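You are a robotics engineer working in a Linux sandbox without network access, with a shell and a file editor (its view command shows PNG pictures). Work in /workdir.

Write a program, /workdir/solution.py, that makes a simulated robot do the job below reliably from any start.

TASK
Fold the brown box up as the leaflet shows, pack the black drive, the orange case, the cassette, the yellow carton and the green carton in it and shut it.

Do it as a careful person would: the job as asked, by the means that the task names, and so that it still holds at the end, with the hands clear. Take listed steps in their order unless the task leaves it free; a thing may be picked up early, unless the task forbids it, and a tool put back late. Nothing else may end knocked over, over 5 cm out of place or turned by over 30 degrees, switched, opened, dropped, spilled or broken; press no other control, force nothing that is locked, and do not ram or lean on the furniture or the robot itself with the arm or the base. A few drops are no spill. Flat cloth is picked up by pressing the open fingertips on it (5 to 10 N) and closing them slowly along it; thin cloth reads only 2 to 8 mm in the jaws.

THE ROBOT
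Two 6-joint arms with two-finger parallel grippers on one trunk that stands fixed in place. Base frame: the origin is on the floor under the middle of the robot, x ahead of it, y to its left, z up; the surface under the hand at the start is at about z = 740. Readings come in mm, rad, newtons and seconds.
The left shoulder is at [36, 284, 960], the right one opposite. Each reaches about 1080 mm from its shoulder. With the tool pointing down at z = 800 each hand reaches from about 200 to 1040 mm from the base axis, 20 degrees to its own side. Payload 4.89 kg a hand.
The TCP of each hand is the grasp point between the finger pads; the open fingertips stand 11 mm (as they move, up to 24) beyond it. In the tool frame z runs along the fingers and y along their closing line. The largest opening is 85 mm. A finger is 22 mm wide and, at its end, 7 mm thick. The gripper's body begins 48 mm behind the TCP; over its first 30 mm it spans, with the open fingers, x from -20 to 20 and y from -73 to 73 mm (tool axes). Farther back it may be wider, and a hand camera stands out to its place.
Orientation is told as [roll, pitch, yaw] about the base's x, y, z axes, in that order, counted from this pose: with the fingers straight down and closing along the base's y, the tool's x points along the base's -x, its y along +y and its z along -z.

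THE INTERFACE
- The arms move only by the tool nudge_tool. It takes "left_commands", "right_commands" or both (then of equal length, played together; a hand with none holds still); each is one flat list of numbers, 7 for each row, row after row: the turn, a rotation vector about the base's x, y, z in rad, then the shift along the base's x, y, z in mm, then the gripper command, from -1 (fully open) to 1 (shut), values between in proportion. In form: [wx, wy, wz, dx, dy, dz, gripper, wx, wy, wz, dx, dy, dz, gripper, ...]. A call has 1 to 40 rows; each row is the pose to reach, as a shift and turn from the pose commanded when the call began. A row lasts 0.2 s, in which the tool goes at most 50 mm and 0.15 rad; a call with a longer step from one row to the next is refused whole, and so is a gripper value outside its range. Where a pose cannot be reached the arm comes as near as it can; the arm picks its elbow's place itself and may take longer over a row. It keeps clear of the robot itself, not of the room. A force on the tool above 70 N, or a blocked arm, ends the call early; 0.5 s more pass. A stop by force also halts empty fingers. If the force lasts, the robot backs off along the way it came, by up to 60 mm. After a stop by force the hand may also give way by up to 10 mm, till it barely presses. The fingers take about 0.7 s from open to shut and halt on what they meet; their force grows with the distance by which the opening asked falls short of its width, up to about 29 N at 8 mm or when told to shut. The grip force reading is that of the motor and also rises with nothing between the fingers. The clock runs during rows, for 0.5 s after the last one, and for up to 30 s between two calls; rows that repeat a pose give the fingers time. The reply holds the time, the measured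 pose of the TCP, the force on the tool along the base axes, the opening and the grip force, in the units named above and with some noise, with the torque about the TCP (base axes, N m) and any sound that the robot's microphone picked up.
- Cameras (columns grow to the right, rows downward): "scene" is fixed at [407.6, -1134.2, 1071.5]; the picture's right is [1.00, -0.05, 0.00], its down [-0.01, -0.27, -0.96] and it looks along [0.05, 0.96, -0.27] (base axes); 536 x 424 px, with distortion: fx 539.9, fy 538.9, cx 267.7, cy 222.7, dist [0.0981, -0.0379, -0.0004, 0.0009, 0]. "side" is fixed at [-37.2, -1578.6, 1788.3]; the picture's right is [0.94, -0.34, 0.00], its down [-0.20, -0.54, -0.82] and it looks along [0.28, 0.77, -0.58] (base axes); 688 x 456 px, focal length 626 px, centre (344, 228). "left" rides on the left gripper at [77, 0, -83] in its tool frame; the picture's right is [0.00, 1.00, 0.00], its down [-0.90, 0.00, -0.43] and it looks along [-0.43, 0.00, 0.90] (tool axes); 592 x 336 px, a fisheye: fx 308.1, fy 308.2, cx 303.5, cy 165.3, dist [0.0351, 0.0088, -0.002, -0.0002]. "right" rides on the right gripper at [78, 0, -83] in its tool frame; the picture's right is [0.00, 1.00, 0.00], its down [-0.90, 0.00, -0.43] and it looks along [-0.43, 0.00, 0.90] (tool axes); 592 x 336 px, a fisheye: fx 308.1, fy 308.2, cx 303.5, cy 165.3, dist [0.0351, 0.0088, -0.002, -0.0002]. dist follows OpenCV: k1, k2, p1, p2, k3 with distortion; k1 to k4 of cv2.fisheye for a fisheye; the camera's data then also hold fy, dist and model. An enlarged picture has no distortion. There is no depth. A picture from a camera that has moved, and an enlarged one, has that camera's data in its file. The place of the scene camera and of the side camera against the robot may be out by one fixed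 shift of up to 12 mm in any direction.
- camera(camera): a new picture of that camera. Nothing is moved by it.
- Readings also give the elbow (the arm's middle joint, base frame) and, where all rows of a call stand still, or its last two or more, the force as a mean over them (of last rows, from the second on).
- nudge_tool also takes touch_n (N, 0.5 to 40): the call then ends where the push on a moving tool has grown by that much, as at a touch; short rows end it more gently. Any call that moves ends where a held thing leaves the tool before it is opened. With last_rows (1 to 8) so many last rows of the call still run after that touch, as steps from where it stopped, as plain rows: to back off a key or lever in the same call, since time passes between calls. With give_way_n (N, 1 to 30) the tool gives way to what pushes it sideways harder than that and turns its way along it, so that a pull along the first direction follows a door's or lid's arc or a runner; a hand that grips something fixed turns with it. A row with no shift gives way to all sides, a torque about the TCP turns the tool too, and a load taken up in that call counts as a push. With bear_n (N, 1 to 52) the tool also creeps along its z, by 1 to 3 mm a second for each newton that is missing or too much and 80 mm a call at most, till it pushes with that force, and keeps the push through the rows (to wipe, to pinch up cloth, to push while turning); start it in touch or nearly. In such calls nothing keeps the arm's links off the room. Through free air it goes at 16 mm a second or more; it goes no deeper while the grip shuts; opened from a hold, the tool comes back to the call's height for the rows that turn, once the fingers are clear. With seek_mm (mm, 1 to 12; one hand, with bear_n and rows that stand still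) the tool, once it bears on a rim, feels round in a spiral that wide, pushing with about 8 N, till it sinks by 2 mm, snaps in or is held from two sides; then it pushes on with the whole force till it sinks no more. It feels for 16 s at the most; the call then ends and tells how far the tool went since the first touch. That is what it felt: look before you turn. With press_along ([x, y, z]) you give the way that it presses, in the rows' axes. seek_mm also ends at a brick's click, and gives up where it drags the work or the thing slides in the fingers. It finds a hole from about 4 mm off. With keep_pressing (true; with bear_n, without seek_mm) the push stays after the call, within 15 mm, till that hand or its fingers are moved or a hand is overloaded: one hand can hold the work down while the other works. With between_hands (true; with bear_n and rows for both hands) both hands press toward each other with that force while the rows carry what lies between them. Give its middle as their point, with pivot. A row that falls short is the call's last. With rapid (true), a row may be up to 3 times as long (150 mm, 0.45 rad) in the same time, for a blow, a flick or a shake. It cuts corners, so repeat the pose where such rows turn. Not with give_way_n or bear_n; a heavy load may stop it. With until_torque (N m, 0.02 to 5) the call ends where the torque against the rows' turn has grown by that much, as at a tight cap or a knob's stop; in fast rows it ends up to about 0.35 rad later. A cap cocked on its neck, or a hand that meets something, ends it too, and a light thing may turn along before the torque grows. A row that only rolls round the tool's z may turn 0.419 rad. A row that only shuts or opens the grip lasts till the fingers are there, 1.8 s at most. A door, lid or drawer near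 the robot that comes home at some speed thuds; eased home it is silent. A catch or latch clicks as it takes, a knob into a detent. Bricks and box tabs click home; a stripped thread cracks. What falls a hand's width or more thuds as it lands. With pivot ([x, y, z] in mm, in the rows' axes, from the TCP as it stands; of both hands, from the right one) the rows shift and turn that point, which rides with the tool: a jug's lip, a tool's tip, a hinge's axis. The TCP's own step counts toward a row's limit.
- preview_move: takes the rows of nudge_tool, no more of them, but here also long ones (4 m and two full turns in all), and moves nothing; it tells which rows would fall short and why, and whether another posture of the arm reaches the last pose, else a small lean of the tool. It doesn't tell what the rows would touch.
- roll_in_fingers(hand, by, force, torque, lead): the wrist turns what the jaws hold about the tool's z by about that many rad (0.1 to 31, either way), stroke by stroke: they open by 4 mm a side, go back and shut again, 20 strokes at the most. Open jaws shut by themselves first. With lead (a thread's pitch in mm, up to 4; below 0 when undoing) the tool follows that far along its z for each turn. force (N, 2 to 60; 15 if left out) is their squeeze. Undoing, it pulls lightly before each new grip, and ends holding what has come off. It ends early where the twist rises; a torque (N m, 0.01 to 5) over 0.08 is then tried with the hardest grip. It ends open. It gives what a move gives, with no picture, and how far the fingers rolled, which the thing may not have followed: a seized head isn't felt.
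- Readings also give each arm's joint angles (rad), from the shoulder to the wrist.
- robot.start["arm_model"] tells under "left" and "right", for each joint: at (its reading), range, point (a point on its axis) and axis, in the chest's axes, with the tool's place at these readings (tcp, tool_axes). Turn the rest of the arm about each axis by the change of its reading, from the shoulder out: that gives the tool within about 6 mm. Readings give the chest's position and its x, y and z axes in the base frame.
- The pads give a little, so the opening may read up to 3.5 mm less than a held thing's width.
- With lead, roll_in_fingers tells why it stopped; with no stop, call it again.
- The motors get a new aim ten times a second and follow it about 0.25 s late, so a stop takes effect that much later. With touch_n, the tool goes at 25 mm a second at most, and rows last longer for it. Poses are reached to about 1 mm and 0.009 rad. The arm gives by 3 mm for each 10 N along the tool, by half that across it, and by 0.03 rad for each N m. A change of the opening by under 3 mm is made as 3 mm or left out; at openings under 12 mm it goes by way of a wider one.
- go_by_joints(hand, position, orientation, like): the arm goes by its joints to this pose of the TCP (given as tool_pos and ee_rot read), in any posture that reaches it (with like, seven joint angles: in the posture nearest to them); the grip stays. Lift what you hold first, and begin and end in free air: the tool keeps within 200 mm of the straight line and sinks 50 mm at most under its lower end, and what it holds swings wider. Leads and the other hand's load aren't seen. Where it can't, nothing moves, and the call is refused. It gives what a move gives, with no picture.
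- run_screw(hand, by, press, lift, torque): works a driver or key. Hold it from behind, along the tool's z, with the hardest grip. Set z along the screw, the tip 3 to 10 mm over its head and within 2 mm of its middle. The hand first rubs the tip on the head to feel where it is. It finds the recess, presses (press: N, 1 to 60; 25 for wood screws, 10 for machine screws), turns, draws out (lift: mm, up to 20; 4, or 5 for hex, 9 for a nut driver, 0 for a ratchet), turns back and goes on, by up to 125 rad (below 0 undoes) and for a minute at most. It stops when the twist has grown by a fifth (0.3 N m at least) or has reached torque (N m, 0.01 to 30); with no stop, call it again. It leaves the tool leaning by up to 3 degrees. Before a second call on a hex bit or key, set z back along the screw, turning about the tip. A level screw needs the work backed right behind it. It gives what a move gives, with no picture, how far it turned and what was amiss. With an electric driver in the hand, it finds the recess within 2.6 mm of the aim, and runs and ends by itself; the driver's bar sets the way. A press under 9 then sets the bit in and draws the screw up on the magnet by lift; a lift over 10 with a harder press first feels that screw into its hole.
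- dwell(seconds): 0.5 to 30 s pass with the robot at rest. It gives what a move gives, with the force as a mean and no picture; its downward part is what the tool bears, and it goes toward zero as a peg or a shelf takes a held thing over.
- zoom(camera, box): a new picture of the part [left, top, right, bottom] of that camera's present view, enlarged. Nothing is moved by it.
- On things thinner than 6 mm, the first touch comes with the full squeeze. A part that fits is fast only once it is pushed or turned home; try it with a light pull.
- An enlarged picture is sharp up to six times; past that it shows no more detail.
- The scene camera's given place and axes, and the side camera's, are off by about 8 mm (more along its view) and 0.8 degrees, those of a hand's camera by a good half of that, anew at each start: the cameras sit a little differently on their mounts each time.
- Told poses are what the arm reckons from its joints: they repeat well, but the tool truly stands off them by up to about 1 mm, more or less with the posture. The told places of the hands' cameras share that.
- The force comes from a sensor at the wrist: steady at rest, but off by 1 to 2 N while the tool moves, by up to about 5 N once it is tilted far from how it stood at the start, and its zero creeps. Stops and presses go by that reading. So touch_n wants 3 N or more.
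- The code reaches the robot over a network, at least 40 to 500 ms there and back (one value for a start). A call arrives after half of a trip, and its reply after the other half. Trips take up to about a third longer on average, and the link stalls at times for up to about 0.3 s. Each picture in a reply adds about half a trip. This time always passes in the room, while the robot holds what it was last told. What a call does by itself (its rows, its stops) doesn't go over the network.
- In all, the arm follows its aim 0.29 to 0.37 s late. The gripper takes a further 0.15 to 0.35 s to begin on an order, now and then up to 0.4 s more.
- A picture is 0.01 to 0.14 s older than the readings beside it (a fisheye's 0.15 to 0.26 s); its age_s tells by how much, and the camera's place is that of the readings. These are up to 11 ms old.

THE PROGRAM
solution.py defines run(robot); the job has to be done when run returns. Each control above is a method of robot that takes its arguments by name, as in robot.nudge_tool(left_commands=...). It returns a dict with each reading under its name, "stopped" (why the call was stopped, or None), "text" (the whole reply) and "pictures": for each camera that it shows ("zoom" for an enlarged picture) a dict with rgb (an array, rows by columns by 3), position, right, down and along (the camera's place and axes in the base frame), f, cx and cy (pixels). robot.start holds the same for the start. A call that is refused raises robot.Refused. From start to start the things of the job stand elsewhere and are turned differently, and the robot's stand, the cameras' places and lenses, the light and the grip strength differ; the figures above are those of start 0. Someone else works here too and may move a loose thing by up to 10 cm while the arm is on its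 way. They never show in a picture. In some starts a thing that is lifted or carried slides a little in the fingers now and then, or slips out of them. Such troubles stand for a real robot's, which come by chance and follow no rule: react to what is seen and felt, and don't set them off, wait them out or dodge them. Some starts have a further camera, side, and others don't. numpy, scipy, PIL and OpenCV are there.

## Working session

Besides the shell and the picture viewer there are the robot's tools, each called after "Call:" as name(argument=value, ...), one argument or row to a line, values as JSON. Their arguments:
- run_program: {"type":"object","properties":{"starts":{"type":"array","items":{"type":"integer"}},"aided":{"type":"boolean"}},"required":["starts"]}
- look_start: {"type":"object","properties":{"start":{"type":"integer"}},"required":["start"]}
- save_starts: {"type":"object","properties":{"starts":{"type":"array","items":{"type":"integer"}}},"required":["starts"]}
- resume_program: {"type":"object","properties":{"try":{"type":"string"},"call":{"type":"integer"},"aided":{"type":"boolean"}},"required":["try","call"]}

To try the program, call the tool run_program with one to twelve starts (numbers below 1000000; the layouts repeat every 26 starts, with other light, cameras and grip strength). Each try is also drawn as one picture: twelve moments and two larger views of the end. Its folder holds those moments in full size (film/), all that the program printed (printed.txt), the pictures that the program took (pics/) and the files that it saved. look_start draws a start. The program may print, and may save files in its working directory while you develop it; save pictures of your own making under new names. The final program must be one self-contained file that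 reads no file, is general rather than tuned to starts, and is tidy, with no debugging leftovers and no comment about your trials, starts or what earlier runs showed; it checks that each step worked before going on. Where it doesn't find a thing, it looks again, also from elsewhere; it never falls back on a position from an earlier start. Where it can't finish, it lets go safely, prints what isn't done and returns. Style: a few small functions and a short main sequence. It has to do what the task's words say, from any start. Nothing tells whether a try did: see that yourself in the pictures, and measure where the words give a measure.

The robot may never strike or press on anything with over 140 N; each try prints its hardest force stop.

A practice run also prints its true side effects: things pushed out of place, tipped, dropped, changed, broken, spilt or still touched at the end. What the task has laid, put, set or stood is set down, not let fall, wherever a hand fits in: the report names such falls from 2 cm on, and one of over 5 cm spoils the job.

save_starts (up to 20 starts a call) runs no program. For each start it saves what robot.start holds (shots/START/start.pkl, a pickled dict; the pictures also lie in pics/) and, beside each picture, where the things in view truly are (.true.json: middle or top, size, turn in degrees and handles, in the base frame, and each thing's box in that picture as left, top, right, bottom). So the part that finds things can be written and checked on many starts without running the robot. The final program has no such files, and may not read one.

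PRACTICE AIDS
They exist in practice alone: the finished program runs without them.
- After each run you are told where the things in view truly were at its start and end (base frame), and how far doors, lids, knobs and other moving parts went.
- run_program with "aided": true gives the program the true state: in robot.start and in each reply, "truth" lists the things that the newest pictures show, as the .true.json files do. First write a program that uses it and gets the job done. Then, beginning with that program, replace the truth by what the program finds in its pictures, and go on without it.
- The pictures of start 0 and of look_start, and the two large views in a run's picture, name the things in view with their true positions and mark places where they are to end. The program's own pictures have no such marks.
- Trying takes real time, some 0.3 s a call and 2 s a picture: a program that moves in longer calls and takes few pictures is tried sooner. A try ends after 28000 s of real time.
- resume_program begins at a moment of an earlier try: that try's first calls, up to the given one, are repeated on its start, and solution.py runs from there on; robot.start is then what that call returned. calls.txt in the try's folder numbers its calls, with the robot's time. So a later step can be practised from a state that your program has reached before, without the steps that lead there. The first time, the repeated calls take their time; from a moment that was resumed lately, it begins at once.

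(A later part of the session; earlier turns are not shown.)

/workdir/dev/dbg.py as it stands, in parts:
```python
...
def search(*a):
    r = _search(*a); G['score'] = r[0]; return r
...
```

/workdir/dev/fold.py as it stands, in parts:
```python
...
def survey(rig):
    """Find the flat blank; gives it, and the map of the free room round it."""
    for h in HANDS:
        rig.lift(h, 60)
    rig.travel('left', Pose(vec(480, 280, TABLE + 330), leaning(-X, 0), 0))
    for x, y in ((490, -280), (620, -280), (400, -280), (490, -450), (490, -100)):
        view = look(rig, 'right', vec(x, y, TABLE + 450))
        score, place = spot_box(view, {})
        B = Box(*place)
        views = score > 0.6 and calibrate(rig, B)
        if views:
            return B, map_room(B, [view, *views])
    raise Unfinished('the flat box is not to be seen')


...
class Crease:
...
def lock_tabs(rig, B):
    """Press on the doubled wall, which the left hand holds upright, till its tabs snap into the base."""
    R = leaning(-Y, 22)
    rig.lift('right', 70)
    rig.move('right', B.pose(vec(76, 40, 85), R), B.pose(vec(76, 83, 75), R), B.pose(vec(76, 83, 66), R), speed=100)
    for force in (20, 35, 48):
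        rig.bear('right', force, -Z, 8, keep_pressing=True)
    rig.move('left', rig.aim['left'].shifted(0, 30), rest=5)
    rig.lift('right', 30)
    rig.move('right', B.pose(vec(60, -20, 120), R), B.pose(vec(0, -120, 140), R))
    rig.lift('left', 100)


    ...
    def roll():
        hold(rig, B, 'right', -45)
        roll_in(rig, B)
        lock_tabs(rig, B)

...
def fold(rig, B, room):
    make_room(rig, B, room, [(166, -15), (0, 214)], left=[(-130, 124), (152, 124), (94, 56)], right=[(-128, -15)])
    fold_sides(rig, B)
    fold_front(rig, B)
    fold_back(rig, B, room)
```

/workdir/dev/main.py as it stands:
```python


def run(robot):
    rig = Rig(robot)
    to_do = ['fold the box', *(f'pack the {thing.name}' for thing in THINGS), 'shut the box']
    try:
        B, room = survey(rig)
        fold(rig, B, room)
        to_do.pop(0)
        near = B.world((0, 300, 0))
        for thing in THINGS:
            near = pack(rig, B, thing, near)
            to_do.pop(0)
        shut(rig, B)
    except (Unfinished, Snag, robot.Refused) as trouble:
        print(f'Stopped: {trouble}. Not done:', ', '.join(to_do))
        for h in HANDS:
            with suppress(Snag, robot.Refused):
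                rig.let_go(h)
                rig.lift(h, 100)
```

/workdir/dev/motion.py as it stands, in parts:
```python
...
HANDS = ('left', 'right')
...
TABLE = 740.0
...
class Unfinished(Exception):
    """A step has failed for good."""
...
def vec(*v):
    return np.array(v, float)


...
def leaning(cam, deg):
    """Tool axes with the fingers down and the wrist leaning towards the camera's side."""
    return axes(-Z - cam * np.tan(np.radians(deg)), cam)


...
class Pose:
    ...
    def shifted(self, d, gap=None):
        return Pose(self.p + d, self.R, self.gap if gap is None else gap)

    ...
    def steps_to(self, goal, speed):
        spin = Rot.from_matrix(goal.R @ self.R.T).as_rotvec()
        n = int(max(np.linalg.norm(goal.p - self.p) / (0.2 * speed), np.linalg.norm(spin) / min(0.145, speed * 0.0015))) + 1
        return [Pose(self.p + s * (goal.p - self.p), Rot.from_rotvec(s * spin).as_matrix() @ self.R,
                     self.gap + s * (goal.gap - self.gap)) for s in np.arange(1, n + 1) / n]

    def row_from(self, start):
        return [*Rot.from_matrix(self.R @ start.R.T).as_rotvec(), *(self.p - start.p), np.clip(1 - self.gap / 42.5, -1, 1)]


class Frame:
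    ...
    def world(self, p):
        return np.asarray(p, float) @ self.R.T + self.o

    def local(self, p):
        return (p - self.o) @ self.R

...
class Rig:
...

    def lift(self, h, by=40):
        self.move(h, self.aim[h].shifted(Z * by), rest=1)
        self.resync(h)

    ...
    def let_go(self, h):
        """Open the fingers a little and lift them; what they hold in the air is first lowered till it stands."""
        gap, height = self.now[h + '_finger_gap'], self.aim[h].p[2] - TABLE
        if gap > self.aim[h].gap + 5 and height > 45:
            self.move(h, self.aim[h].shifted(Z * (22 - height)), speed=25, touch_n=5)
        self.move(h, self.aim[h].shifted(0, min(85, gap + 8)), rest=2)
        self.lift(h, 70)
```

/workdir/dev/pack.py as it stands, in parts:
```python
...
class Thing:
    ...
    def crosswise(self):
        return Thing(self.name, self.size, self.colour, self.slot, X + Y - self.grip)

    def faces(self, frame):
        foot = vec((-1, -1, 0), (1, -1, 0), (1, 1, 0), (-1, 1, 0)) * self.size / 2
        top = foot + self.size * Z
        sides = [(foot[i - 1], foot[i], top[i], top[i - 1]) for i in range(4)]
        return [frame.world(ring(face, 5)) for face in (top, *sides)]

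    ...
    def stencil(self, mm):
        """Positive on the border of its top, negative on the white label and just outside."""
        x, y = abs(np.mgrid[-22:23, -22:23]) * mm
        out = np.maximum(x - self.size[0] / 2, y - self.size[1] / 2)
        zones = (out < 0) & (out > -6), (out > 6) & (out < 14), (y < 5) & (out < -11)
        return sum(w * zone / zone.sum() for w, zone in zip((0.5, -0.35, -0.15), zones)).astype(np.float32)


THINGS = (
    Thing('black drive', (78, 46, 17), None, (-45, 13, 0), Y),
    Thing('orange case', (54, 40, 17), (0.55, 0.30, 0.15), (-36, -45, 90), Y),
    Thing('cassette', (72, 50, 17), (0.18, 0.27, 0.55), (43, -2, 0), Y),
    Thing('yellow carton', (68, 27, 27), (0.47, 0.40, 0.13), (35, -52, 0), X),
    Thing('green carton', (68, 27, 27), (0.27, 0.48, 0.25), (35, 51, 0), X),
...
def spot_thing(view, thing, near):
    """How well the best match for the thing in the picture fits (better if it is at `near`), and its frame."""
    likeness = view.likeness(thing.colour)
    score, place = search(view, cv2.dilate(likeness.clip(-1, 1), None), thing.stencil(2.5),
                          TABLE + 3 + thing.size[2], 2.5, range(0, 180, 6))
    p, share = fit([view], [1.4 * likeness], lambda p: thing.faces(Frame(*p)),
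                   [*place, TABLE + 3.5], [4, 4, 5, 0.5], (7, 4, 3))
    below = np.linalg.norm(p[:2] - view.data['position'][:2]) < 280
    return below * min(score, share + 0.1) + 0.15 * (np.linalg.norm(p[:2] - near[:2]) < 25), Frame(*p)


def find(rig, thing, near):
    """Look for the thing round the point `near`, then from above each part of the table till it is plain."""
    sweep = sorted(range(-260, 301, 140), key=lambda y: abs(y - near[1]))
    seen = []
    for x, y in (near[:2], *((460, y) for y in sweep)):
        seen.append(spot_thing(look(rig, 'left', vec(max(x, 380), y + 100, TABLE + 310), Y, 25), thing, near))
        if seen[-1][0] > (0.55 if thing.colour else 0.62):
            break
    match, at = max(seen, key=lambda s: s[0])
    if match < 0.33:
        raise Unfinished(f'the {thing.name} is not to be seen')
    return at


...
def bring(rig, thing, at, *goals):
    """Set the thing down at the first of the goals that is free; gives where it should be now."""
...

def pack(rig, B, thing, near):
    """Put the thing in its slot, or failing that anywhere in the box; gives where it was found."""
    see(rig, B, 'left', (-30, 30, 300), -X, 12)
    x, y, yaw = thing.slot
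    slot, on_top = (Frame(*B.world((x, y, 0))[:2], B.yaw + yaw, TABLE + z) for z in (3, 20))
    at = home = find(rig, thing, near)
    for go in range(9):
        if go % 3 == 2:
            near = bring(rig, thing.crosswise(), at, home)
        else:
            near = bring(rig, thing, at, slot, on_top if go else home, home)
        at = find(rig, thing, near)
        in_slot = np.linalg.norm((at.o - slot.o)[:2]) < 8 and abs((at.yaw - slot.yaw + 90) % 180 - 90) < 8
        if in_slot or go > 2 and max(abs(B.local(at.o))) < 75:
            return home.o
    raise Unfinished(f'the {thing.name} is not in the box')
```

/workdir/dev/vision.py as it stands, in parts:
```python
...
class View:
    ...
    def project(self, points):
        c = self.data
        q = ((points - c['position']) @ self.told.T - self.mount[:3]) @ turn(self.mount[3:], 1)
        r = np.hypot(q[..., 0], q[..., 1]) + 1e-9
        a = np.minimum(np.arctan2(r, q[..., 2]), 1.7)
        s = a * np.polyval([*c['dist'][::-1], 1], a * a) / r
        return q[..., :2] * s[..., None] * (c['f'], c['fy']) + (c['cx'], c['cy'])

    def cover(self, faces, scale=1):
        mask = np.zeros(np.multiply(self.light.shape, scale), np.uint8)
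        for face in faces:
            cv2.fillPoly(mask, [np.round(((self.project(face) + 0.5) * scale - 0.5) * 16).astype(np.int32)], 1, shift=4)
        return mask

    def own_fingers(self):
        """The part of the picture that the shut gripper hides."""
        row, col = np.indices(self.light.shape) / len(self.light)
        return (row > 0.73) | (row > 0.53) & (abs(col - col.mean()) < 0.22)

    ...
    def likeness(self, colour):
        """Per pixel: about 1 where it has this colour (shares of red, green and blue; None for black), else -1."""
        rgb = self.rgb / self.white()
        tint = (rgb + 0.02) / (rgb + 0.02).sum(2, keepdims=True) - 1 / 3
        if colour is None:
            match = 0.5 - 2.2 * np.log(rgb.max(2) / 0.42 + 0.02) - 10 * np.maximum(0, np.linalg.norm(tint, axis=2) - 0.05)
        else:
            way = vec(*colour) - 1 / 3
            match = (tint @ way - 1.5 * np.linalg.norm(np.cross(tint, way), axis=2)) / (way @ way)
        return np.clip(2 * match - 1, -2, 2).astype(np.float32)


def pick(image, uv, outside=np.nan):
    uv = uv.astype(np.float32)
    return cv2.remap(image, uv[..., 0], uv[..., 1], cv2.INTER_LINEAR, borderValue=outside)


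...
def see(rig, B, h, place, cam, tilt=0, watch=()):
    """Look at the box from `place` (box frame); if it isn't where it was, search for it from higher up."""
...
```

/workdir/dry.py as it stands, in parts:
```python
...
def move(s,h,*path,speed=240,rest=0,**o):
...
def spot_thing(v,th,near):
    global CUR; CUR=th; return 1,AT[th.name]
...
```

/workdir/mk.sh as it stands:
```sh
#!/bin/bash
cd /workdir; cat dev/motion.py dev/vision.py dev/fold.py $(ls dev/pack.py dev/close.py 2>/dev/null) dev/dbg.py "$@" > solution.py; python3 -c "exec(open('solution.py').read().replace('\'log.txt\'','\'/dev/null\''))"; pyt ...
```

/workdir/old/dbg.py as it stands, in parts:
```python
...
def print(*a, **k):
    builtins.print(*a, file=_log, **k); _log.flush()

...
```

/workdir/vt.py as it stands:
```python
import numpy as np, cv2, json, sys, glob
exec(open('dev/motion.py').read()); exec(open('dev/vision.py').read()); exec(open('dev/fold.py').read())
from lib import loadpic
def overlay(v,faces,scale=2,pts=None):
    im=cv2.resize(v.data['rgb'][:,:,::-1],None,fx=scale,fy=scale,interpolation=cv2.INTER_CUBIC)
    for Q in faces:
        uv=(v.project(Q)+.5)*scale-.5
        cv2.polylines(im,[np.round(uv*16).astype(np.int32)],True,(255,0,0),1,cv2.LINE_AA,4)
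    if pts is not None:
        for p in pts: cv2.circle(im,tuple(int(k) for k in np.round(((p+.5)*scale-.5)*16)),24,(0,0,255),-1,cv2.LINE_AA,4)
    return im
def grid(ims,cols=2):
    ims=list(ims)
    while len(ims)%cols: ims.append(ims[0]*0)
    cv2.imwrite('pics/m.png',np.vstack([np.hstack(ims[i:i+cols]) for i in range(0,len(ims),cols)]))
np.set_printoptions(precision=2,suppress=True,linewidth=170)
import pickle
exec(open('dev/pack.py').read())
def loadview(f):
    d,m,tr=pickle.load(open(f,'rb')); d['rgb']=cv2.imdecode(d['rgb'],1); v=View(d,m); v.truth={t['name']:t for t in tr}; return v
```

```bash
cd /workdir && cat t_q.py; ls runs/033_start40 | head -70 | tr '\n' ' '
```

```text
"""Quality of true and false matches over all saved thing views (each view is searched for all things)."""
exec(open('vt.py').read())
from multiprocessing import Pool
def one(f):
    v=loadview(f); out=[]
    for th in THINGS:
        if th.name[:3]!=f[-7:-4] and hash((f[-12:-8],th.name[0]))%3: continue
        q,at=spot_thing(v,th,Z*0); t=v.truth.get(th.name)
        e=np.linalg.norm(at.o[:2]-t['centre'][:2]) if t else 999
        out.append((th.name,th.name[:3]==f[-7:-4],q,e,f))
    return out
fs=[f for g in sys.argv[1].split(',') for f in sorted(glob.glob(f'runs/{g}/view*.pkl')) if f[-7:-4] in('bla','ora','cas','yel','gre')]
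R=sum(Pool(2).map(one,fs),[])
for th in THINGS:
    ok=np.array([r[2:4] for r in R if r[0]==th.name and r[1] and r[3]<10]); bad=sorted([(round(r[2],2),round(r[3]),r[4][5:-8]) for r in R if r[0]==th.name and r[3]>=10])[::-1]
    print(th.name,len(ok),'q',np.percentile(ok[:,0],[0,5,25,50]),'err',np.percentile(ok[:,1],[50,95,100]),'false',len(bad),bad[:4])
calls.txt film film.png log.txt pics printed.txt solution.py tracks.pkl view020_survey0.pkl view020_survey1.pkl view020_survey2.pkl view020_survey3.pkl view020_survey4.pkl view020_survey5.pkl view020_survey6.pkl view024_box.pkl view035_box.pkl view046_box.pkl view052_box.pkl view060_box.pkl view068_box.pkl view079_box.pkl view087_box.pkl view110_box.pkl view119_box.pkl view123_box.pkl view131_box.pkl view139_box.pkl view145_box.pkl view156_box.pkl view166_box.pkl view170_box.pkl view181_box.pkl view189_box.pkl view201_box.pkl view205_box.pkl view207_bla.pkl view209_bla.pkl view211_bla.pkl view213_bla.pkl view223_bla.pkl view225_box.pkl view227_ora.pkl view229_ora.pkl view239_ora.pkl view241_box.pkl view243_cas.pkl view245_cas.pkl view247_cas.pkl view255_cas.pkl view257_cas.pkl view267_cas.pkl view269_box.pkl view271_yel.pkl view273_yel.pkl view283_yel.pkl view285_box.pkl view287_gre.pkl view289_gre.pkl view299_gre.pkl view301_box.pkl view309_box.pkl view325_box.pkl 
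```

```bash
cd /workdir && cat > t_false2.py <<'E'
"""False matches when the thing itself is masked out of the search: which things fool the finder."""
exec(open('vt.py').read())
from multiprocessing import Pool
_search=search
def one(f):
    v=loadview(f); out=[]
    for th in THINGS:
        if th.name[:3] not in sys.argv[2]: continue
        t=v.truth.get(th.name); like=v.likeness
        if t:
            m=cv2.dilate(v.cover(th.faces(Frame(*t['centre'][:2],t['yaw']+90,t['centre'][2]-th.size[2]/2))),np.ones((9,9)))>0
            v.likeness=lambda c:np.where(m,np.float32(-1),like(c))
        q,at=spot_thing(v,th,Z*0); v.likeness=like
        out.append((th.name,q,at,f))
    return out
fs=[f for g in sys.argv[1].split(',') for f in sorted(glob.glob(f'runs/{g}/view*.pkl')) if f[-7:-4] in('bla','ora','cas','yel','gre')][::int(sys.argv[3])]
R=sum(Pool(2).map(one,fs),[]); ims=[]
for th in THINGS:
    bad=sorted([r for r in R if r[0]==th.name],key=lambda r:-r[1])
    if not bad: continue
    print(th.name,len(bad),np.percentile([r[1] for r in bad],[50,75,90,97,100]))
    for _,q,at,f in bad[:int(sys.argv[4])]:
        v=loadview(f); im=overlay(v,th.faces(at)[:1],1); cv2.putText(im,f'{th.name[:3]} {q:.2f} {f[5:-8]}',(3,18),0,.6,(0,0,255),2); ims.append(cv2.resize(im,None,fx=.75,fy=.75))
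grid(ims,3)
E
time python3 t_false2.py '033*,031*' bla 2 12
```

```text
black drive 177 [0.45 0.52 0.54 0.58 0.68]
real	0m13.230s
user	0m24.155s
sys	0m1.250s
```

View /workdir/pics/m.png

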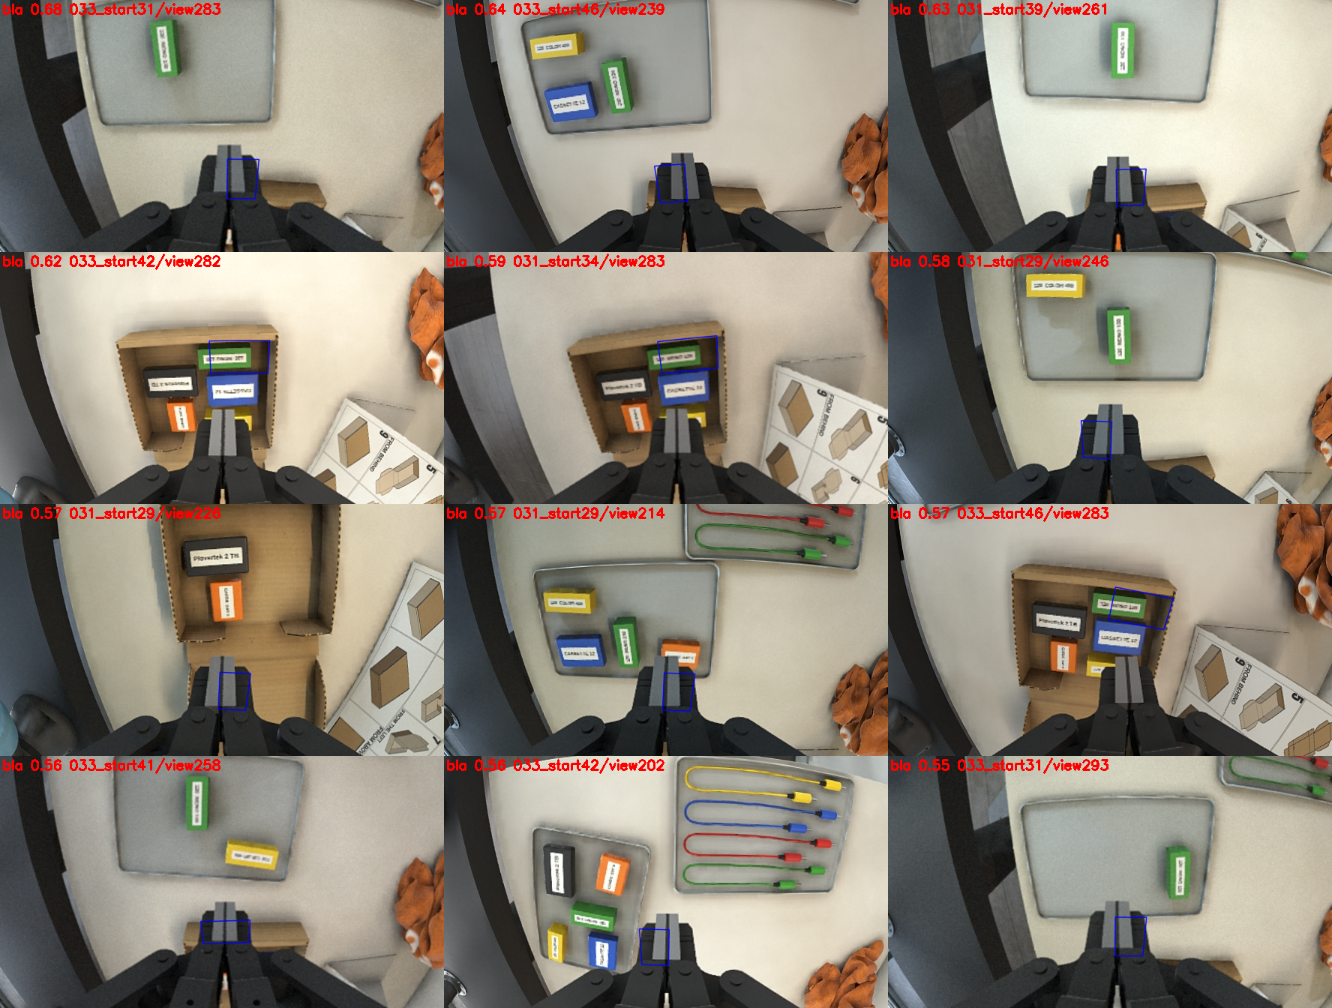

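```bash
cd /workdir && python3 - <<'E'
p='dev/pack.py'; s=open(p).read()
s=s.replace("""    score, place = search(view, cv2.dilate(likeness.clip(-1, 1), None), thing.stencil(2.5),
                          TABLE + 3 + thing.size[2], 2.5, range(0, 180, 6))
""","""    rough = cv2.dilate(likeness.clip(-1, 1), None) * ~view.own_fingers()
    score, place = search(view, rough, thing.stencil(2.5), TABLE + 3 + thing.size[2], 2.5, range(0, 180, 6))
""")
open(p,'w').write(s)
E
python3 t_q.py '033*,031*' | cut -c1-300;  python3 t_false2.py '033*,031*' bla,ora,cas,yel,gre 2 3
```

```text
black drive 63 q [0.45 0.61 0.69 0.77] err [1.56 2.91 5.87] false 68 [(np.float64(0.59), 104, '031_start34/view283'), (np.float64(0.46), 480, '033_start40/view243'), (np.float64(0.43), 350, '033_start31/view283'), (np.float64(0.43), 222, '033_start40/view209')]
orange case 53 q [0.23 0.44 0.72 0.75] err [1.14 2.06 2.35] false 77 [(np.float64(0.21), 556, '033_start40/view243'), (np.float64(0.2), 407, '033_start48/view257'), (np.float64(0.2), 397, '031_start34/view271'), (np.float64(0.2), 393, '033_start47/view240')]
cassette 76 q [0.29 0.44 0.68 0.78] err [1.15 2.31 2.65] false 55 [(np.float64(0.32), 396, '033_start40/view243'), (np.float64(0.3), 489, '031_start30/view289'), (np.float64(0.3), 389, '033_start42/view234'), (np.float64(0.29), 391, '033_start42/view236')]
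yellow carton 63 q [0.38 0.58 0.68 0.74] err [1.15 2.8  3.63] false 89 [(np.float64(0.54), 431, '033_start42/view202'), (np.float64(0.54), 428, '033_start42/view218'), (np.float64(0.5), 564, '033_start48/view273'), (np.float64(0.48), 566, '031_start30/view289')]
green carton 56 q [0.45 0.61 0.76 0.81] err [1.   1.68 2.25] false 56 [(np.float64(0.56), 269, '033_start46/view271'), (np.float64(0.55), 269, '031_start34/view223'), (np.float64(0.52), 273, '033_start46/view223'), (np.float64(0.52), 264, '031_start29/view214')]
black drive 177 [0.33 0.4  0.44 0.51 0.62]
orange case 177 [0.1  0.14 0.19 0.2  0.32]
cassette 177 [0.1  0.18 0.19 0.24 0.31]
yellow carton 177 [0.1  0.17 0.2  0.48 0.54]
green carton 177 [0.16 0.39 0.47 0.53 0.57]
```

View /workdir/pics/m.png

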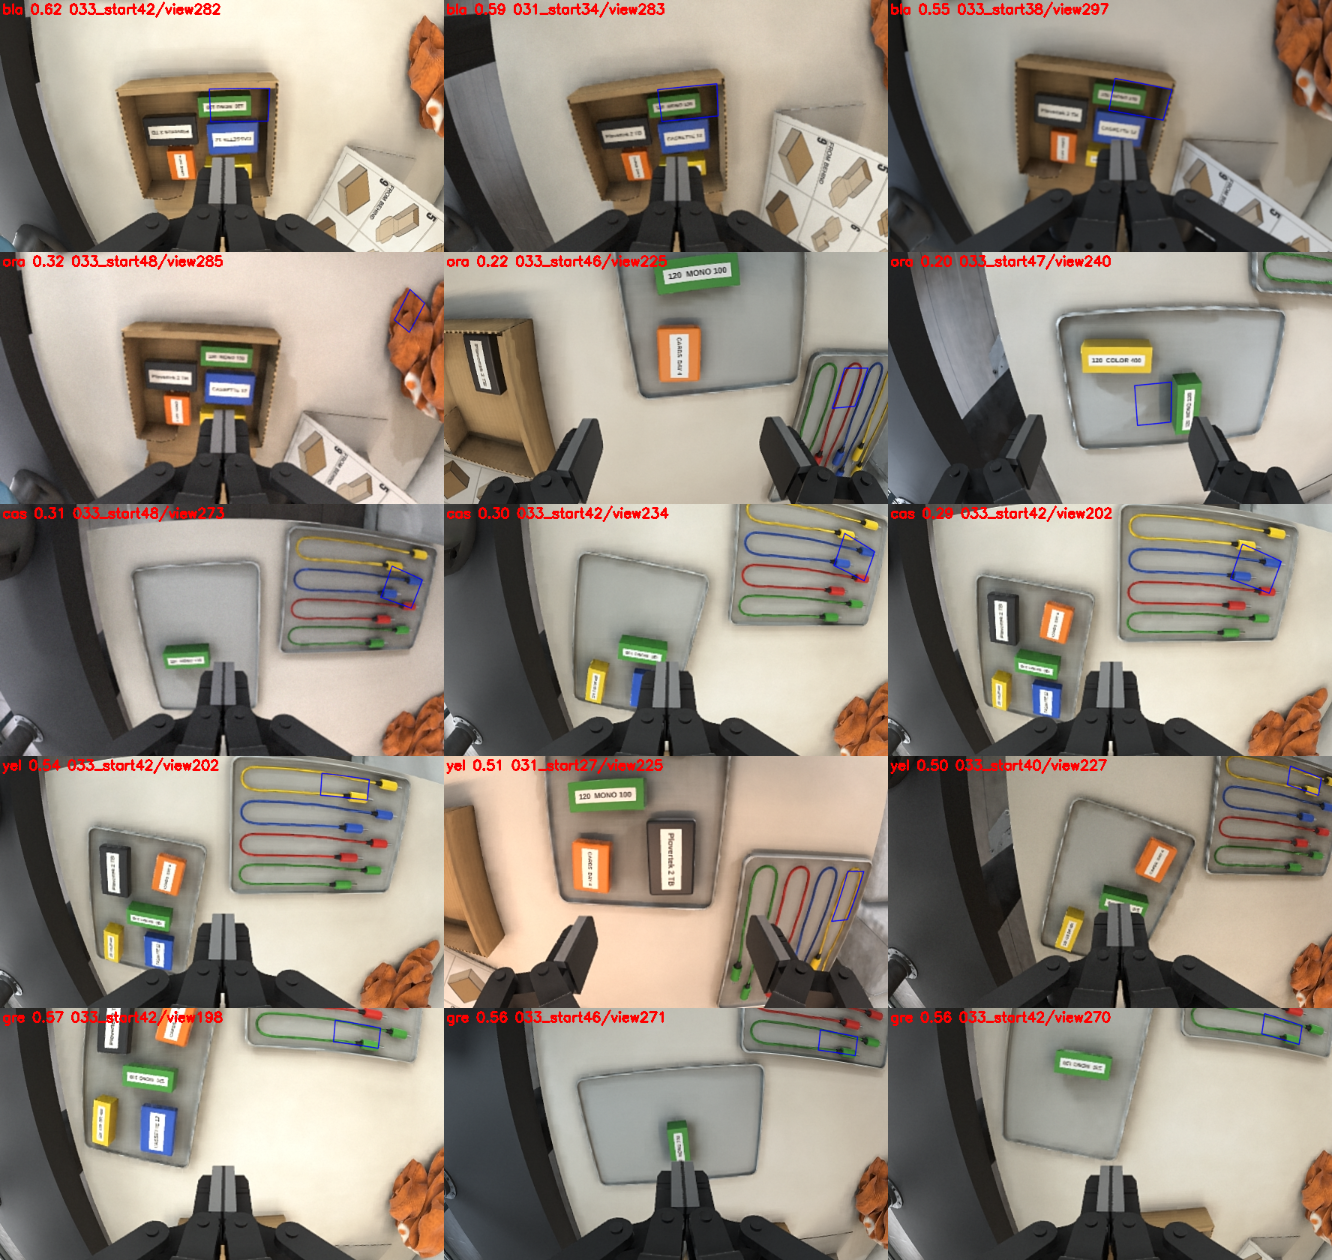

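```bash
cd /workdir && cat > t_solid.py <<'E'
exec(open('vt.py').read())
from multiprocessing import Pool
def solid(v,like,th,at):
    c=vec((-1,-1,0),(1,-1,0),(1,1,0),(-1,1,0))*(th.size/2-3)+th.size*Z
    sides=np.linspace(c,np.roll(c,1,0),9)
    return np.nan_to_num(pick(like.clip(-1,1),v.project(at.world(sides)))).mean(0).min()
def one(f):
    v=loadview(f); out=[]; like=v.likeness
    for th in THINGS:
        t=v.truth.get(th.name); own=th.name[:3]==f[-7:-4]
        if own and t:
            q,at=spot_thing(v,th,Z*0); e=np.linalg.norm(at.o[:2]-t['centre'][:2])
            kind='close' if v.data['along'][2]>-0.985 and v.data['position'][2]<1010 else 'box' if t['centre'][1]<-40 else 'find'
            if e<10: out.append((th.name,kind,q,solid(v,like(th.colour),th,at),f))
        if int(f[-10:-8])%2 and th.name[0]!='c' and th.name[0]!='o':
            if t:
                m=cv2.dilate(v.cover(th.faces(Frame(*t['centre'][:2],t['yaw']+90,t['centre'][2]-th.size[2]/2))),np.ones((9,9)))>0
                v.likeness=lambda c:np.where(m,np.float32(-1),like(c))
            q,at=spot_thing(v,th,Z*0); out.append((th.name,'false',q,solid(v,v.likeness(th.colour),th,at),f)); v.likeness=like
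    return out
fs=[f for g in sys.argv[1].split(',') for f in sorted(glob.glob(f'runs/{g}/view*.pkl')) if f[-7:-4] in('bla','ora','cas','yel','gre')]
R=sum(Pool(2).map(one,fs),[])
for th in THINGS:
    for kind in ('find','close','box','false'):
        r=[r for r in R if r[:2]==(th.name,kind) and (kind!='false' or r[2]>.3)]
        if not r: continue
        a=np.array([x[2:4] for x in r]); ps=[50,90,100] if kind=='false' else [0,10,50]
        print(th.name[:6],kind,len(a),'q',np.percentile(a[:,0],ps),'solid',np.percentile(a[:,1],ps),(max if kind=='false' else min)(r,key=lambda x:x[3])[4][5:-8])
E
time python3 t_solid.py '033*,031*'
```

```text
black  find 24 q [0.45 0.57 0.78] solid [-0.53  0.    0.67] 033_start31/view215
black  close 19 q [0.63 0.63 0.69] solid [0.11 0.25 0.47] 033_start36/view217
black  box 20 q [0.69 0.77 0.81] solid [0.4  0.71 0.98] 033_start46/view219
black  false 161 q [0.39 0.44 0.66] solid [-0.65  1.    1.  ] 033_start31/view231
orange find 12 q [0.23 0.3  0.8 ] solid [-0.39 -0.32  0.3 ] 033_start35/view205
orange close 20 q [0.57 0.62 0.75] solid [0.21 0.3  0.54] 031_start39/view215
orange box 21 q [0.25 0.64 0.75] solid [0.41 0.51 0.78] 031_start33/view239
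casset find 30 q [0.29 0.39 0.82] solid [0.  0.  0.6] 033_start48/view239
casset close 26 q [0.57 0.6  0.68] solid [0.28 0.35 0.53] 033_start35/view223
casset box 20 q [0.74 0.76 0.8 ] solid [0.1  0.21 0.27] 033_start35/view233
yellow find 21 q [0.38 0.57 0.75] solid [0.01 0.15 0.48] 033_start35/view241
yellow close 20 q [0.72 0.77 0.84] solid [0.51 0.58 0.7 ] 031_start35/view239
yellow box 22 q [0.58 0.63 0.7 ] solid [0.22 0.48 0.74] 031_start39/view257
yellow false 23 q [0.41 0.49 0.51] solid [-0.86 -0.8  -0.67] 033_start40/view243
green  find 14 q [0.45 0.58 0.75] solid [0.31 0.32 0.49] 033_start38/view285
green  close 22 q [0.79 0.8  0.85] solid [0.43 0.51 0.72] 031_start35/view255
green  box 20 q [0.64 0.71 0.79] solid [0.02 0.23 0.3 ] 031_start27/view303
green  false 73 q [0.44 0.5  0.56] solid [-0.89 -0.45 -0.35] 033_start36/view299
real	1m22.165s
user	2m32.392s
sys	0m3.564s
```

```bash
cd /workdir && python3 - <<'E'
p='dev/pack.py'; s=open(p).read()
s=s.replace("""    def faces(self, frame):
        foot = vec((-1, -1, 0), (1, -1, 0), (1, 1, 0), (-1, 1, 0)) * self.size / 2
        top = foot + self.size * Z
        sides""","""    def corners(self, inset=0):
        return vec((-1, -1, 0), (1, -1, 0), (1, 1, 0), (-1, 1, 0)) * (self.size / 2 - inset) + self.size * Z

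    def faces(self, frame):
        top, foot = self.corners(), self.corners() * (X + Y)
        sides""")
s=s.replace("""    below = np.linalg.norm(p[:2] - view.data['position'][:2]) < 280
    return below * min(score, share + 0.1) + 0.15 * (np.linalg.norm(p[:2] - near[:2]) < 25), Frame(*p)
""","""    at, inside = Frame(*p), thing.corners(3)
    borders = view.project(at.world(np.linspace(inside, np.roll(inside, 1, 0), 9)))
    solid = pick(likeness.clip(-1, 1), borders, 0).mean(0).min()
    below = np.linalg.norm(p[:2] - view.data['position'][:2]) < 280
    return below * min(score, share + 0.1, solid + 0.65) + 0.15 * (np.linalg.norm(p[:2] - near[:2]) < 25), at
""")
s=s.replace("if seen[-1][0] > (0.55 if thing.colour else 0.62):","if seen[-1][0] > 0.56:")
i=s.index("def pack(")
s=s[:i]+'''def pack(rig, B, thing, near):
    """Put the thing in its slot, or failing that anywhere in the box; gives where it was found."""
    x, y, yaw = thing.slot
    at = home = find(rig, thing, near)
    for go in range(10):
        see(rig, B, 'left', (-30, 30, 300), -X, 12)
        slot, on_top = (Frame(*B.world((x, y, 0))[:2], B.yaw + yaw, TABLE + z) for z in (3, 20))
        in_slot = np.linalg.norm((at.o - slot.o)[:2]) < 8 and abs((at.yaw - slot.yaw + 90) % 180 - 90) < 8
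        if in_slot or go > 3 and max(abs(B.local(at.o))) < 75:
            return home.o
        if go % 3 == 2:
            near = bring(rig, thing.crosswise(), at, home)
        else:
            near = bring(rig, thing, at, slot, on_top if go else home, home)
        at = find(rig, thing, near)
    raise Unfinished(f'the {thing.name} is not in the box')
'''
open(p,'w').write(s)
p='dev/fold.py'; s=open(p).read()
s=s.replace("R = leaning(-Y, 22)\n","R = leaning(-Y, 24 + np.clip(B.yaw / 2, 0, 12))\n")
open(p,'w').write(s)
p='dev/motion.py'; s=open(p).read()
s=s.replace("""        self.move(h, self.aim[h].shifted(0, min(85, gap + 8)), rest=2)
        self.lift(h, 70)
""","""        self.move(h, self.aim[h].shifted(0, min(85, gap + 8)), rest=2)
        self.move(h, self.aim[h].shifted(-70 * self.aim[h].R[:, 2]), rest=1)
""")
s=s.replace('Open the fingers a little and lift them;','Open the fingers a little and draw them back;')
s=s.replace("""        n = int(max(np.linalg.norm(goal.p - self.p) / (0.2 * speed), np.linalg.norm(spin) / min(0.145, speed * 0.0015))) + 1
""","""        way, angle = np.linalg.norm(goal.p - self.p), np.linalg.norm(spin)
        n = int(max(way / (0.2 * speed), angle / min(0.145, speed * 0.0015))) + 1
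""")
s=s.replace("""        return [*Rot.from_matrix(self.R @ start.R.T).as_rotvec(), *(self.p - start.p), np.clip(1 - self.gap / 42.5, -1, 1)]
""","""        spin = Rot.from_matrix(self.R @ start.R.T).as_rotvec()
        return [*spin, *(self.p - start.p), np.clip(1 - self.gap / 42.5, -1, 1)]
""")
open(p,'w').write(s)
p='dev/main.py'; s=open(p).read()
s=s.replace("        for h in HANDS:\n","        for h in ('right', 'left'):\n")
open(p,'w').write(s)
p='dev/vision.py'; s=open(p).read()
s=s.replace("""            match = 0.5 - 2.2 * np.log(rgb.max(2) / 0.42 + 0.02) - 10 * np.maximum(0, np.linalg.norm(tint, axis=2) - 0.05)
""","""            tinted = np.maximum(0, np.linalg.norm(tint, axis=2) - 0.05)
            match = 0.5 - 2.2 * np.log(rgb.max(2) / 0.42 + 0.02) - 10 * tinted
""")
open(p,'w').write(s)
E
./mk.sh dev/main.py; python3 t_q.py '033*' | cut -c1-250; python3 dry.py 9 15 17 25 0 | cut -c1-250
```

```text
black drive 36 q [0.12 0.53 0.68 0.75] err [1.61 3.1  5.87] false 42 [(np.float64(0.43), 350, '033_start31/view283'), (np.float64(0.43), 222, '033_start40/view209'), (np.float64(0.42), 439, '033_start48/view225'), (np.float64(0.41), 494, '033_start31
orange case 30 q [0.25 0.63 0.75 0.77] err [1.21 1.68 2.3 ] false 45 [(np.float64(0.32), 395, '033_start48/view285'), (np.float64(0.31), 416, '033_start36/view301'), (np.float64(0.0), 551, '033_start35/view257'), (np.float64(0.0), 527, '033_start48/v
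cassette 42 q [0.31 0.55 0.69 0.79] err [1.23 2.35 2.65] false 34 [(np.float64(0.24), 522, '033_start41/view256'), (np.float64(0.14), 391, '033_start42/view236'), (np.float64(0.07), 396, '033_start40/view243'), (np.float64(0.07), 389, '033_start42/vi
yellow carton 34 q [0.38 0.56 0.7  0.78] err [0.99 2.37 3.63] false 27 [(np.float64(0.09), 131, '033_start46/view283'), (np.float64(0.0), 667, '033_start47/view256'), (np.float64(0.0), 315, '033_start41/view224'), (np.float64(0.0), 296, '033_start44/
green carton 33 q [0.58 0.7  0.76 0.83] err [1.05 1.6  1.75] false 31 [(np.float64(0.27), 267, '033_start41/view256'), (np.float64(0.18), 289, '033_start38/view275'), (np.float64(0.0), 325, '033_start48/view273'), (np.float64(-0.2), 269, '033_start46
9  [457,-200,20 o7 f61 s0] [457,-200,20 o38 f37 s0] [457,-200,20 o59 f44 s0] {} 
     ARMS lock_tabs/lift:r=21(w3/knuckle) lock_tabs:r=21(w3/knuckle) lock_tabs:l=22(w3/knuckle)
15  [446,-259,8 o23 f26 s1] [485,-192,-1 o36 f18 s1] [485,-192,-1 o71 f63 s0] {} 
     ARMS lock_tabs/lift:r=18(w3/knuckle) lock_tabs:r=18(w3/knuckle) lock_tabs:l=18(w3/knuckle)
17  [441,-282,19 o10 f21 s15] [492,-224,1 o35 f17 s1] [492,-224,1 o74 f62 s0] {'prise/travel:r:near': 4, 'prise:r:near': 3, 'push_over:r:near': 1} 
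     ARMS lock_tabs/lift:r=21(w3/knuckle) lock_tabs:r=21(w3/knuckle) lock_tabs:l=21(w3/knuckle)
25  [588,-209,18 o6 f40 s0] [579,-211,14 o19 f15 s0] [579,-211,14 o49 f73 s3] {} 
     ARMS lock_tabs/lift:r=21(w3/knuckle) lock_tabs:r=21(w3/knuckle) lock_tabs:l=21(w3/knuckle)
0  [416,-280,-23 o14 f37 s0] [491,-214,-28 o42 f34 s0] [521,-207,-13 o9 f39 s0] {} 
     ARMS lock_tabs/lift:r=15(w3/knuckle) lock_tabs:r=15(w3/knuckle) lock_tabs:l=15(w3/knuckle)
```

```bash
cd /workdir && python3 - <<'E'
p='dev/motion.py'; s=open(p).read()
s=s.replace("""    def lift(self, h, by=40):
        self.move(h, self.aim[h].shifted(Z * by), rest=1)""","""    def lift(self, h, by=40, way=Z):
        self.move(h, self.aim[h].shifted(way * by), rest=1)""")
s=s.replace("        self.move(h, self.aim[h].shifted(-70 * self.aim[h].R[:, 2]), rest=1)\n","        self.lift(h, 70, -self.aim[h].R[:, 2])\n")
open(p,'w').write(s)
E
./mk.sh dev/main.py
```

```text
(no output)
```

Call:
run_program(
  starts=[43,49,50,51,61,45,26,32,69,54,56,60],
  aided=true,
)

```text
start 43: the program ran to its end; ended at 670 s after 320 calls; force stops 0; side effects: none; picture: runs/034_start43/film.png
truly, at the start (base frame, mm): brown box middle [441.0, -282.0, 741.0], turned -161.0 degrees; black drive middle [425.0, 4.0, 752.0], turned -179.0 degrees; brown box inside top [441.0, -283.0, 743.0], turned -161.0 degrees; orange case middle [342.0, -5.0, 752.0], turned 173.0 degrees; cassette middle [352.0, 145.0, 752.0], turned 180.0 degrees; yellow carton middle [435.0, 142.0, 757.0], turned 174.0 degrees; green carton middle [367.0, 69.0, 757.0], turned -90.0 degrees; green audio lead middle [611.0, 175.0, 746.0]; red audio lead middle [611.0, 219.0, 746.0]; blue audio lead middle [611.0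, 263.0, 746.0]; box leaflet middle [767.0, -479.0, 873.0], turned -91.0 degrees; audio lead tray middle [650.0, 238.0, 745.0], turned -90.0 degrees; yellow audio lead middle [611.0, 307.0, 746.0]; green audio plug middle [691.0, 160.0, 751.0], turned 90.0 degrees; red audio plug middle [691.0, 204.0, 751.0], turned 90.0 degrees; blue audio plug middle [691.0, 248.0, 751.0], turned 90.0 degrees
truly, at the end (base frame, mm): brown box middle [503.0, -249.0, 741.0], turned -180.0 degrees; black drive middle [460.0, -237.0, 751.0], turned -89.0 degrees; brown box inside top [503.0, -251.0, 743.0], turned -180.0 degrees; orange case middle [467.0, -296.0, 751.0], turned -179.0 degrees; yellow carton middle [538.0, -300.0, 756.0], turned 91.0 degrees; green carton middle [538.0, -196.0, 756.0], turned -89.0 degrees; brown box back wall middle [504.0, -337.0, 767.0], turned to 87.5 degrees (shut 90.0, open 0.0); brown box lid middle [503.0, -257.0, 793.0], turned to 92.2 degrees (shut 90.0, open 0.0); brown box left back ear middle [572.0, -332.0, 767.0], turned to 89.6 degrees (shut 90.0, open 0.0); brown box right back ear middle [435.0, -333.0, 767.0], turned to 89.4 degrees (shut 90.0, open 0.0); brown box left lid wing middle [595.0, -252.0, 773.0], turned to 90.6 degrees (shut 90.0, open 0.0); brown box right lid wing middle [411.0, -254.0, 773.0], turned to 89.4 degrees (shut 90.0, open 0.0); brown box left side middle [600.0, -249.0, 767.0], turned to 89.2 degrees (shut 90.0, open 0.0); brown box right side middle [406.0, -250.0, 767.0], turned to 89.2 degrees (shut 90.0, open 0.0); brown box wall top middle [502.0, -166.0, 793.0], turned to 80.6 degrees (shut 90.0, open 0.0); brown box lid flap middle [502.0, -174.0, 772.0], turned to 87.3 degrees (shut 90.0, open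 0.0)
truly, parts that move: brown box left back ear turns from 90 (shut) to 0 (open) degrees: 0 at the start, -54.3 to 150.8 on the way, 89.6 at the end; brown box left lid wing turns from 90 (shut) to 0 (open) degrees: 0 at the start, 0 to 157.6 on the way, 90.6 at the end; brown box left side turns from 90 (shut) to 0 (open) degrees: 0 at the start, 0 to 153.7 on the way, 89.2 at the end; brown box back wall turns from 90 (shut) to 0 (open) degrees: -0 at the start, -1.2 to 90.5 on the way, 87.5 at the end; brown box left front ear turns from 90 (shut) to 0 (open) degrees: -0 at the start, -54.4 to 150.7 on the way, 89.6 at the end; brown box front wall turns from 90 (shut) to 0 (open) degrees: -0 at the start, -0.1 to 90.5 on the way, 89.5 at the end; brown box right side turns from 90 (shut) to 0 (open) degrees: 0 at the start, 0 to 156 on the way, 89.2 at the end; brown box wall top turns from 90 (shut) to 0 (open) degrees: -0 at the start, -0 to 83.5 on the way, 80.6 at the end

start 49: the program ran to its end; ended at 857 s after 327 calls; force stops 0; side effects: none; picture: runs/034_start49/film.png
truly, at the start (base frame, mm): brown box middle [406.0, -204.0, 741.0], turned -174.0 degrees; black drive middle [447.0, 181.0, 752.0], turned -88.0 degrees; brown box inside top [406.0, -206.0, 743.0], turned -174.0 degrees; orange case middle [457.0, 98.0, 752.0], turned -96.0 degrees; cassette middle [307.0, 106.0, 752.0], turned -89.0 degrees; yellow carton middle [309.0, 189.0, 757.0], turned -95.0 degrees; green carton middle [384.0, 122.0, 757.0], turned 1.0 degrees; brown box left side middle [527.0, -192.0, 741.0], turned to 0.0 degrees (shut 90.0, open 0.0); brown box left back ear middle [538.0, -304.0, 741.0], turned to 0.0 degrees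 (shut 90.0, open 0.0); box leaflet middle [689.0, -369.0, 873.0], turned -95.0 degrees; brown box back wall middle [417.0, -316.0, 741.0], turned to -0.0 degrees (shut 90.0, open 0.0); brown box left front ear middle [516.0, -80.0, 741.0], turned to -0.0 degrees (shut 90.0, open 0.0); brown box left lid wing middle [539.0, -415.0, 741.0], turned to 0.0 degrees (shut 90.0, open 0.0); brown box front wall middle [395.0, -92.0, 741.0], turned to -0.0 degrees (shut 90.0, open 0.0); red audio lead middle [561.0, 318.0, 746.0]; green audio lead middle [561.0, 274.0, 746.0]
truly, at the end (base frame, mm): brown box middle [468.0, -123.0, 741.0], turned 179.0 degrees; black drive middle [424.0, -111.0, 751.0], turned -91.0 degrees; brown box inside top [468.0, -125.0, 743.0], turned 179.0 degrees; orange case middle [430.0, -170.0, 751.0], turned 179.0 degrees; cassette middle [512.0, -128.0, 751.0], turned -91.0 degrees; yellow carton middle [502.0, -177.0, 756.0], turned -91.0 degrees; green carton middle [504.0, -74.0, 756.0], turned -91.0 degrees; brown box back wall middle [467.0, -211.0, 767.0], turned to 87.5 degrees (shut 90.0, open 0.0); brown box lid middle [468.0, -130.0, 792.0], turned to 92.9 degrees (shut 90.0, open 0.0); brown box right back ear middle [399.0, -206.0, 767.0], turned to 89.4 degrees (shut 90.0, open 0.0); brown box left back ear middle [535.0, -208.0, 767.0], turned to 89.4 degrees (shut 90.0, open 0.0); brown box right lid wing middle [376.0, -126.0, 772.0], turned to 89.8 degrees (shut 90.0, open 0.0); brown box left lid wing middle [560.0, -129.0, 772.0], turned to 91.9 degrees (shut 90.0, open 0.0); brown box right side middle [372.0, -122.0, 767.0], turned to 89.6 degrees (shut 90.0, open 0.0); brown box left side middle [565.0, -125.0, 767.0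], turned to 89.6 degrees (shut 90.0, open 0.0); box leaflet middle [689.0, -369.0, 873.0], turned -95.0 degrees
truly, parts that move: brown box left side turns from 90 (shut) to 0 (open) degrees: 0 at the start, 0 to 153.4 on the way, 89.6 at the end; brown box left back ear turns from 90 (shut) to 0 (open) degrees: 0 at the start, -53.5 to 150.7 on the way, 89.4 at the end; brown box back wall turns from 90 (shut) to 0 (open) degrees: -0 at the start, -2.6 to 90.5 on the way, 87.5 at the end; brown box left front ear turns from 90 (shut) to 0 (open) degrees: -0 at the start, -53.5 to 151 on the way, 89.6 at the end; brown box left lid wing turns from 90 (shut) to 0 (open) degrees: 0 at the start, 0 to 158.9 on the way, 91.9 at the end; brown box front wall turns from 90 (shut) to 0 (open) degrees: -0 at the start, -0.1 to 90.5 on the way, 89.4 at the end; brown box lid turns from 90 (shut) to 0 (open) degrees: 0 at the start, -0.5 to 92.9 on the way, 92.9 at the end; brown box wall top turns from 90 (shut) to 0 (open) degrees: -0 at the start, -0 to 95.1 on the way, 87.7 at the end

start 50: the program ran to its end; ended at 773 s after 355 calls; force stops 0; side effects: none; picture: runs/034_start50/film.png
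truly, at the start (base frame, mm): brown box middle [403.0, -224.0, 741.0], turned 155.0 degrees; black drive middle [362.0, 155.0, 752.0], turned -162.0 degrees; brown box inside top [402.0, -225.0, 743.0], turned 155.0 degrees; orange case middle [286.0, 123.0, 752.0], turned -170.0 degrees; cassette middle [252.0, 269.0, 752.0], turned -163.0 degrees; yellow carton middle [332.0, 290.0, 757.0], turned -169.0 degrees; green carton middle [289.0, 200.0, 757.0], turned -73.0 degrees; box leaflet middle [747.0, -372.0, 873.0], turned -90.0 degrees; yellow audio plug middle [641.0, 392.0, 751.0], turned 90.0 degrees; yellow audio lead middle [561.0, 406.0, 746.0]; blue audio plug middle [641.0, 348.0, 751.0], turned 90.0 degrees; blue audio lead middle [561.0, 362.0, 746.0]; yellow audio plug middle [691.0, 416.0, 751.0], turned 90.0 degrees; audio lead tray middle [600.0, 338.0, 745.0], turned -90.0 degrees; blue audio plug middle [691.0, 372.0, 751.0], turned 90.0 degrees; red audio lead middle [561.0, 318.0, 746.0]
truly, at the end (base frame, mm): brown box middle [508.0, -181.0, 741.0], turned 171.0 degrees; brown box inside top [508.0, -183.0, 743.0], turned 171.0 degrees; cassette middle [549.0, -190.0, 751.0], turned -99.0 degrees; yellow carton middle [533.0, -239.0, 756.0], turned 81.0 degrees; green carton middle [550.0, -137.0, 756.0], turned -99.0 degrees; brown box back wall middle [495.0, -268.0, 767.0], turned to 87.5 degrees (shut 90.0, open 0.0); brown box lid middle [507.0, -188.0, 792.0], turned to 92.9 degrees (shut 90.0, open 0.0); brown box right back ear middle [428.0, -253.0, 767.0], turned to 89.4 degrees (shut 90.0, open 0.0); brown box left back ear middle [563.0, -274.0, 767.0], turned to 89.4 degrees (shut 90.0, open 0.0); brown box right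 lid wing middle [416.0, -171.0, 772.0], turned to 88.6 degrees (shut 90.0, open 0.0); brown box left lid wing middle [598.0, -199.0, 772.0], turned to 92.4 degrees (shut 90.0, open 0.0); brown box right side middle [413.0, -166.0, 767.0], turned to 89.6 degrees (shut 90.0, open 0.0); brown box left side middle [604.0, -196.0, 767.0], turned to 89.6 degrees (shut 90.0, open 0.0); brown box wall top middle [521.0, -99.0, 793.0], turned to 88.0 degrees (shut 90.0, open 0.0); brown box lid flap middle [520.0, -107.0, 770.0], turned to 86.6 degrees (shut 90.0, open 0.0); box leaflet middle [747.0, -372.0, 873.0], turned -90.0 degrees
truly, parts that move: brown box left side turns from 90 (shut) to 0 (open) degrees: 0 at the start, 0 to 156.4 on the way, 89.6 at the end; brown box left front ear turns from 90 (shut) to 0 (open) degrees: -0 at the start, -63.6 to 150.8 on the way, 89.6 at the end; brown box back wall turns from 90 (shut) to 0 (open) degrees: -0 at the start, -1.5 to 90.5 on the way, 87.5 at the end; brown box left back ear turns from 90 (shut) to 0 (open) degrees: 0 at the start, -63.6 to 150.3 on the way, 89.4 at the end; brown box front wall turns from 90 (shut) to 0 (open) degrees: -0 at the start, -0.1 to 90.5 on the way, 89.4 at the end; brown box right side turns from 90 (shut) to 0 (open) degrees: 0 at the start, 0 to 151.6 on the way, 89.6 at the end; brown box right back ear turns from 90 (shut) to 0 (open) degrees: 0 at the start, -47.2 to 152.7 on the way, 89.4 at the end; brown box wall top turns from 90 (shut) to 0 (open) degrees: -0 at the start, -0 to 94.8 on the way, 88 at the end

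start 51: the program ran to its end; ended at 728 s after 320 calls; force stops 0; side effects: none; picture: runs/034_start51/film.png
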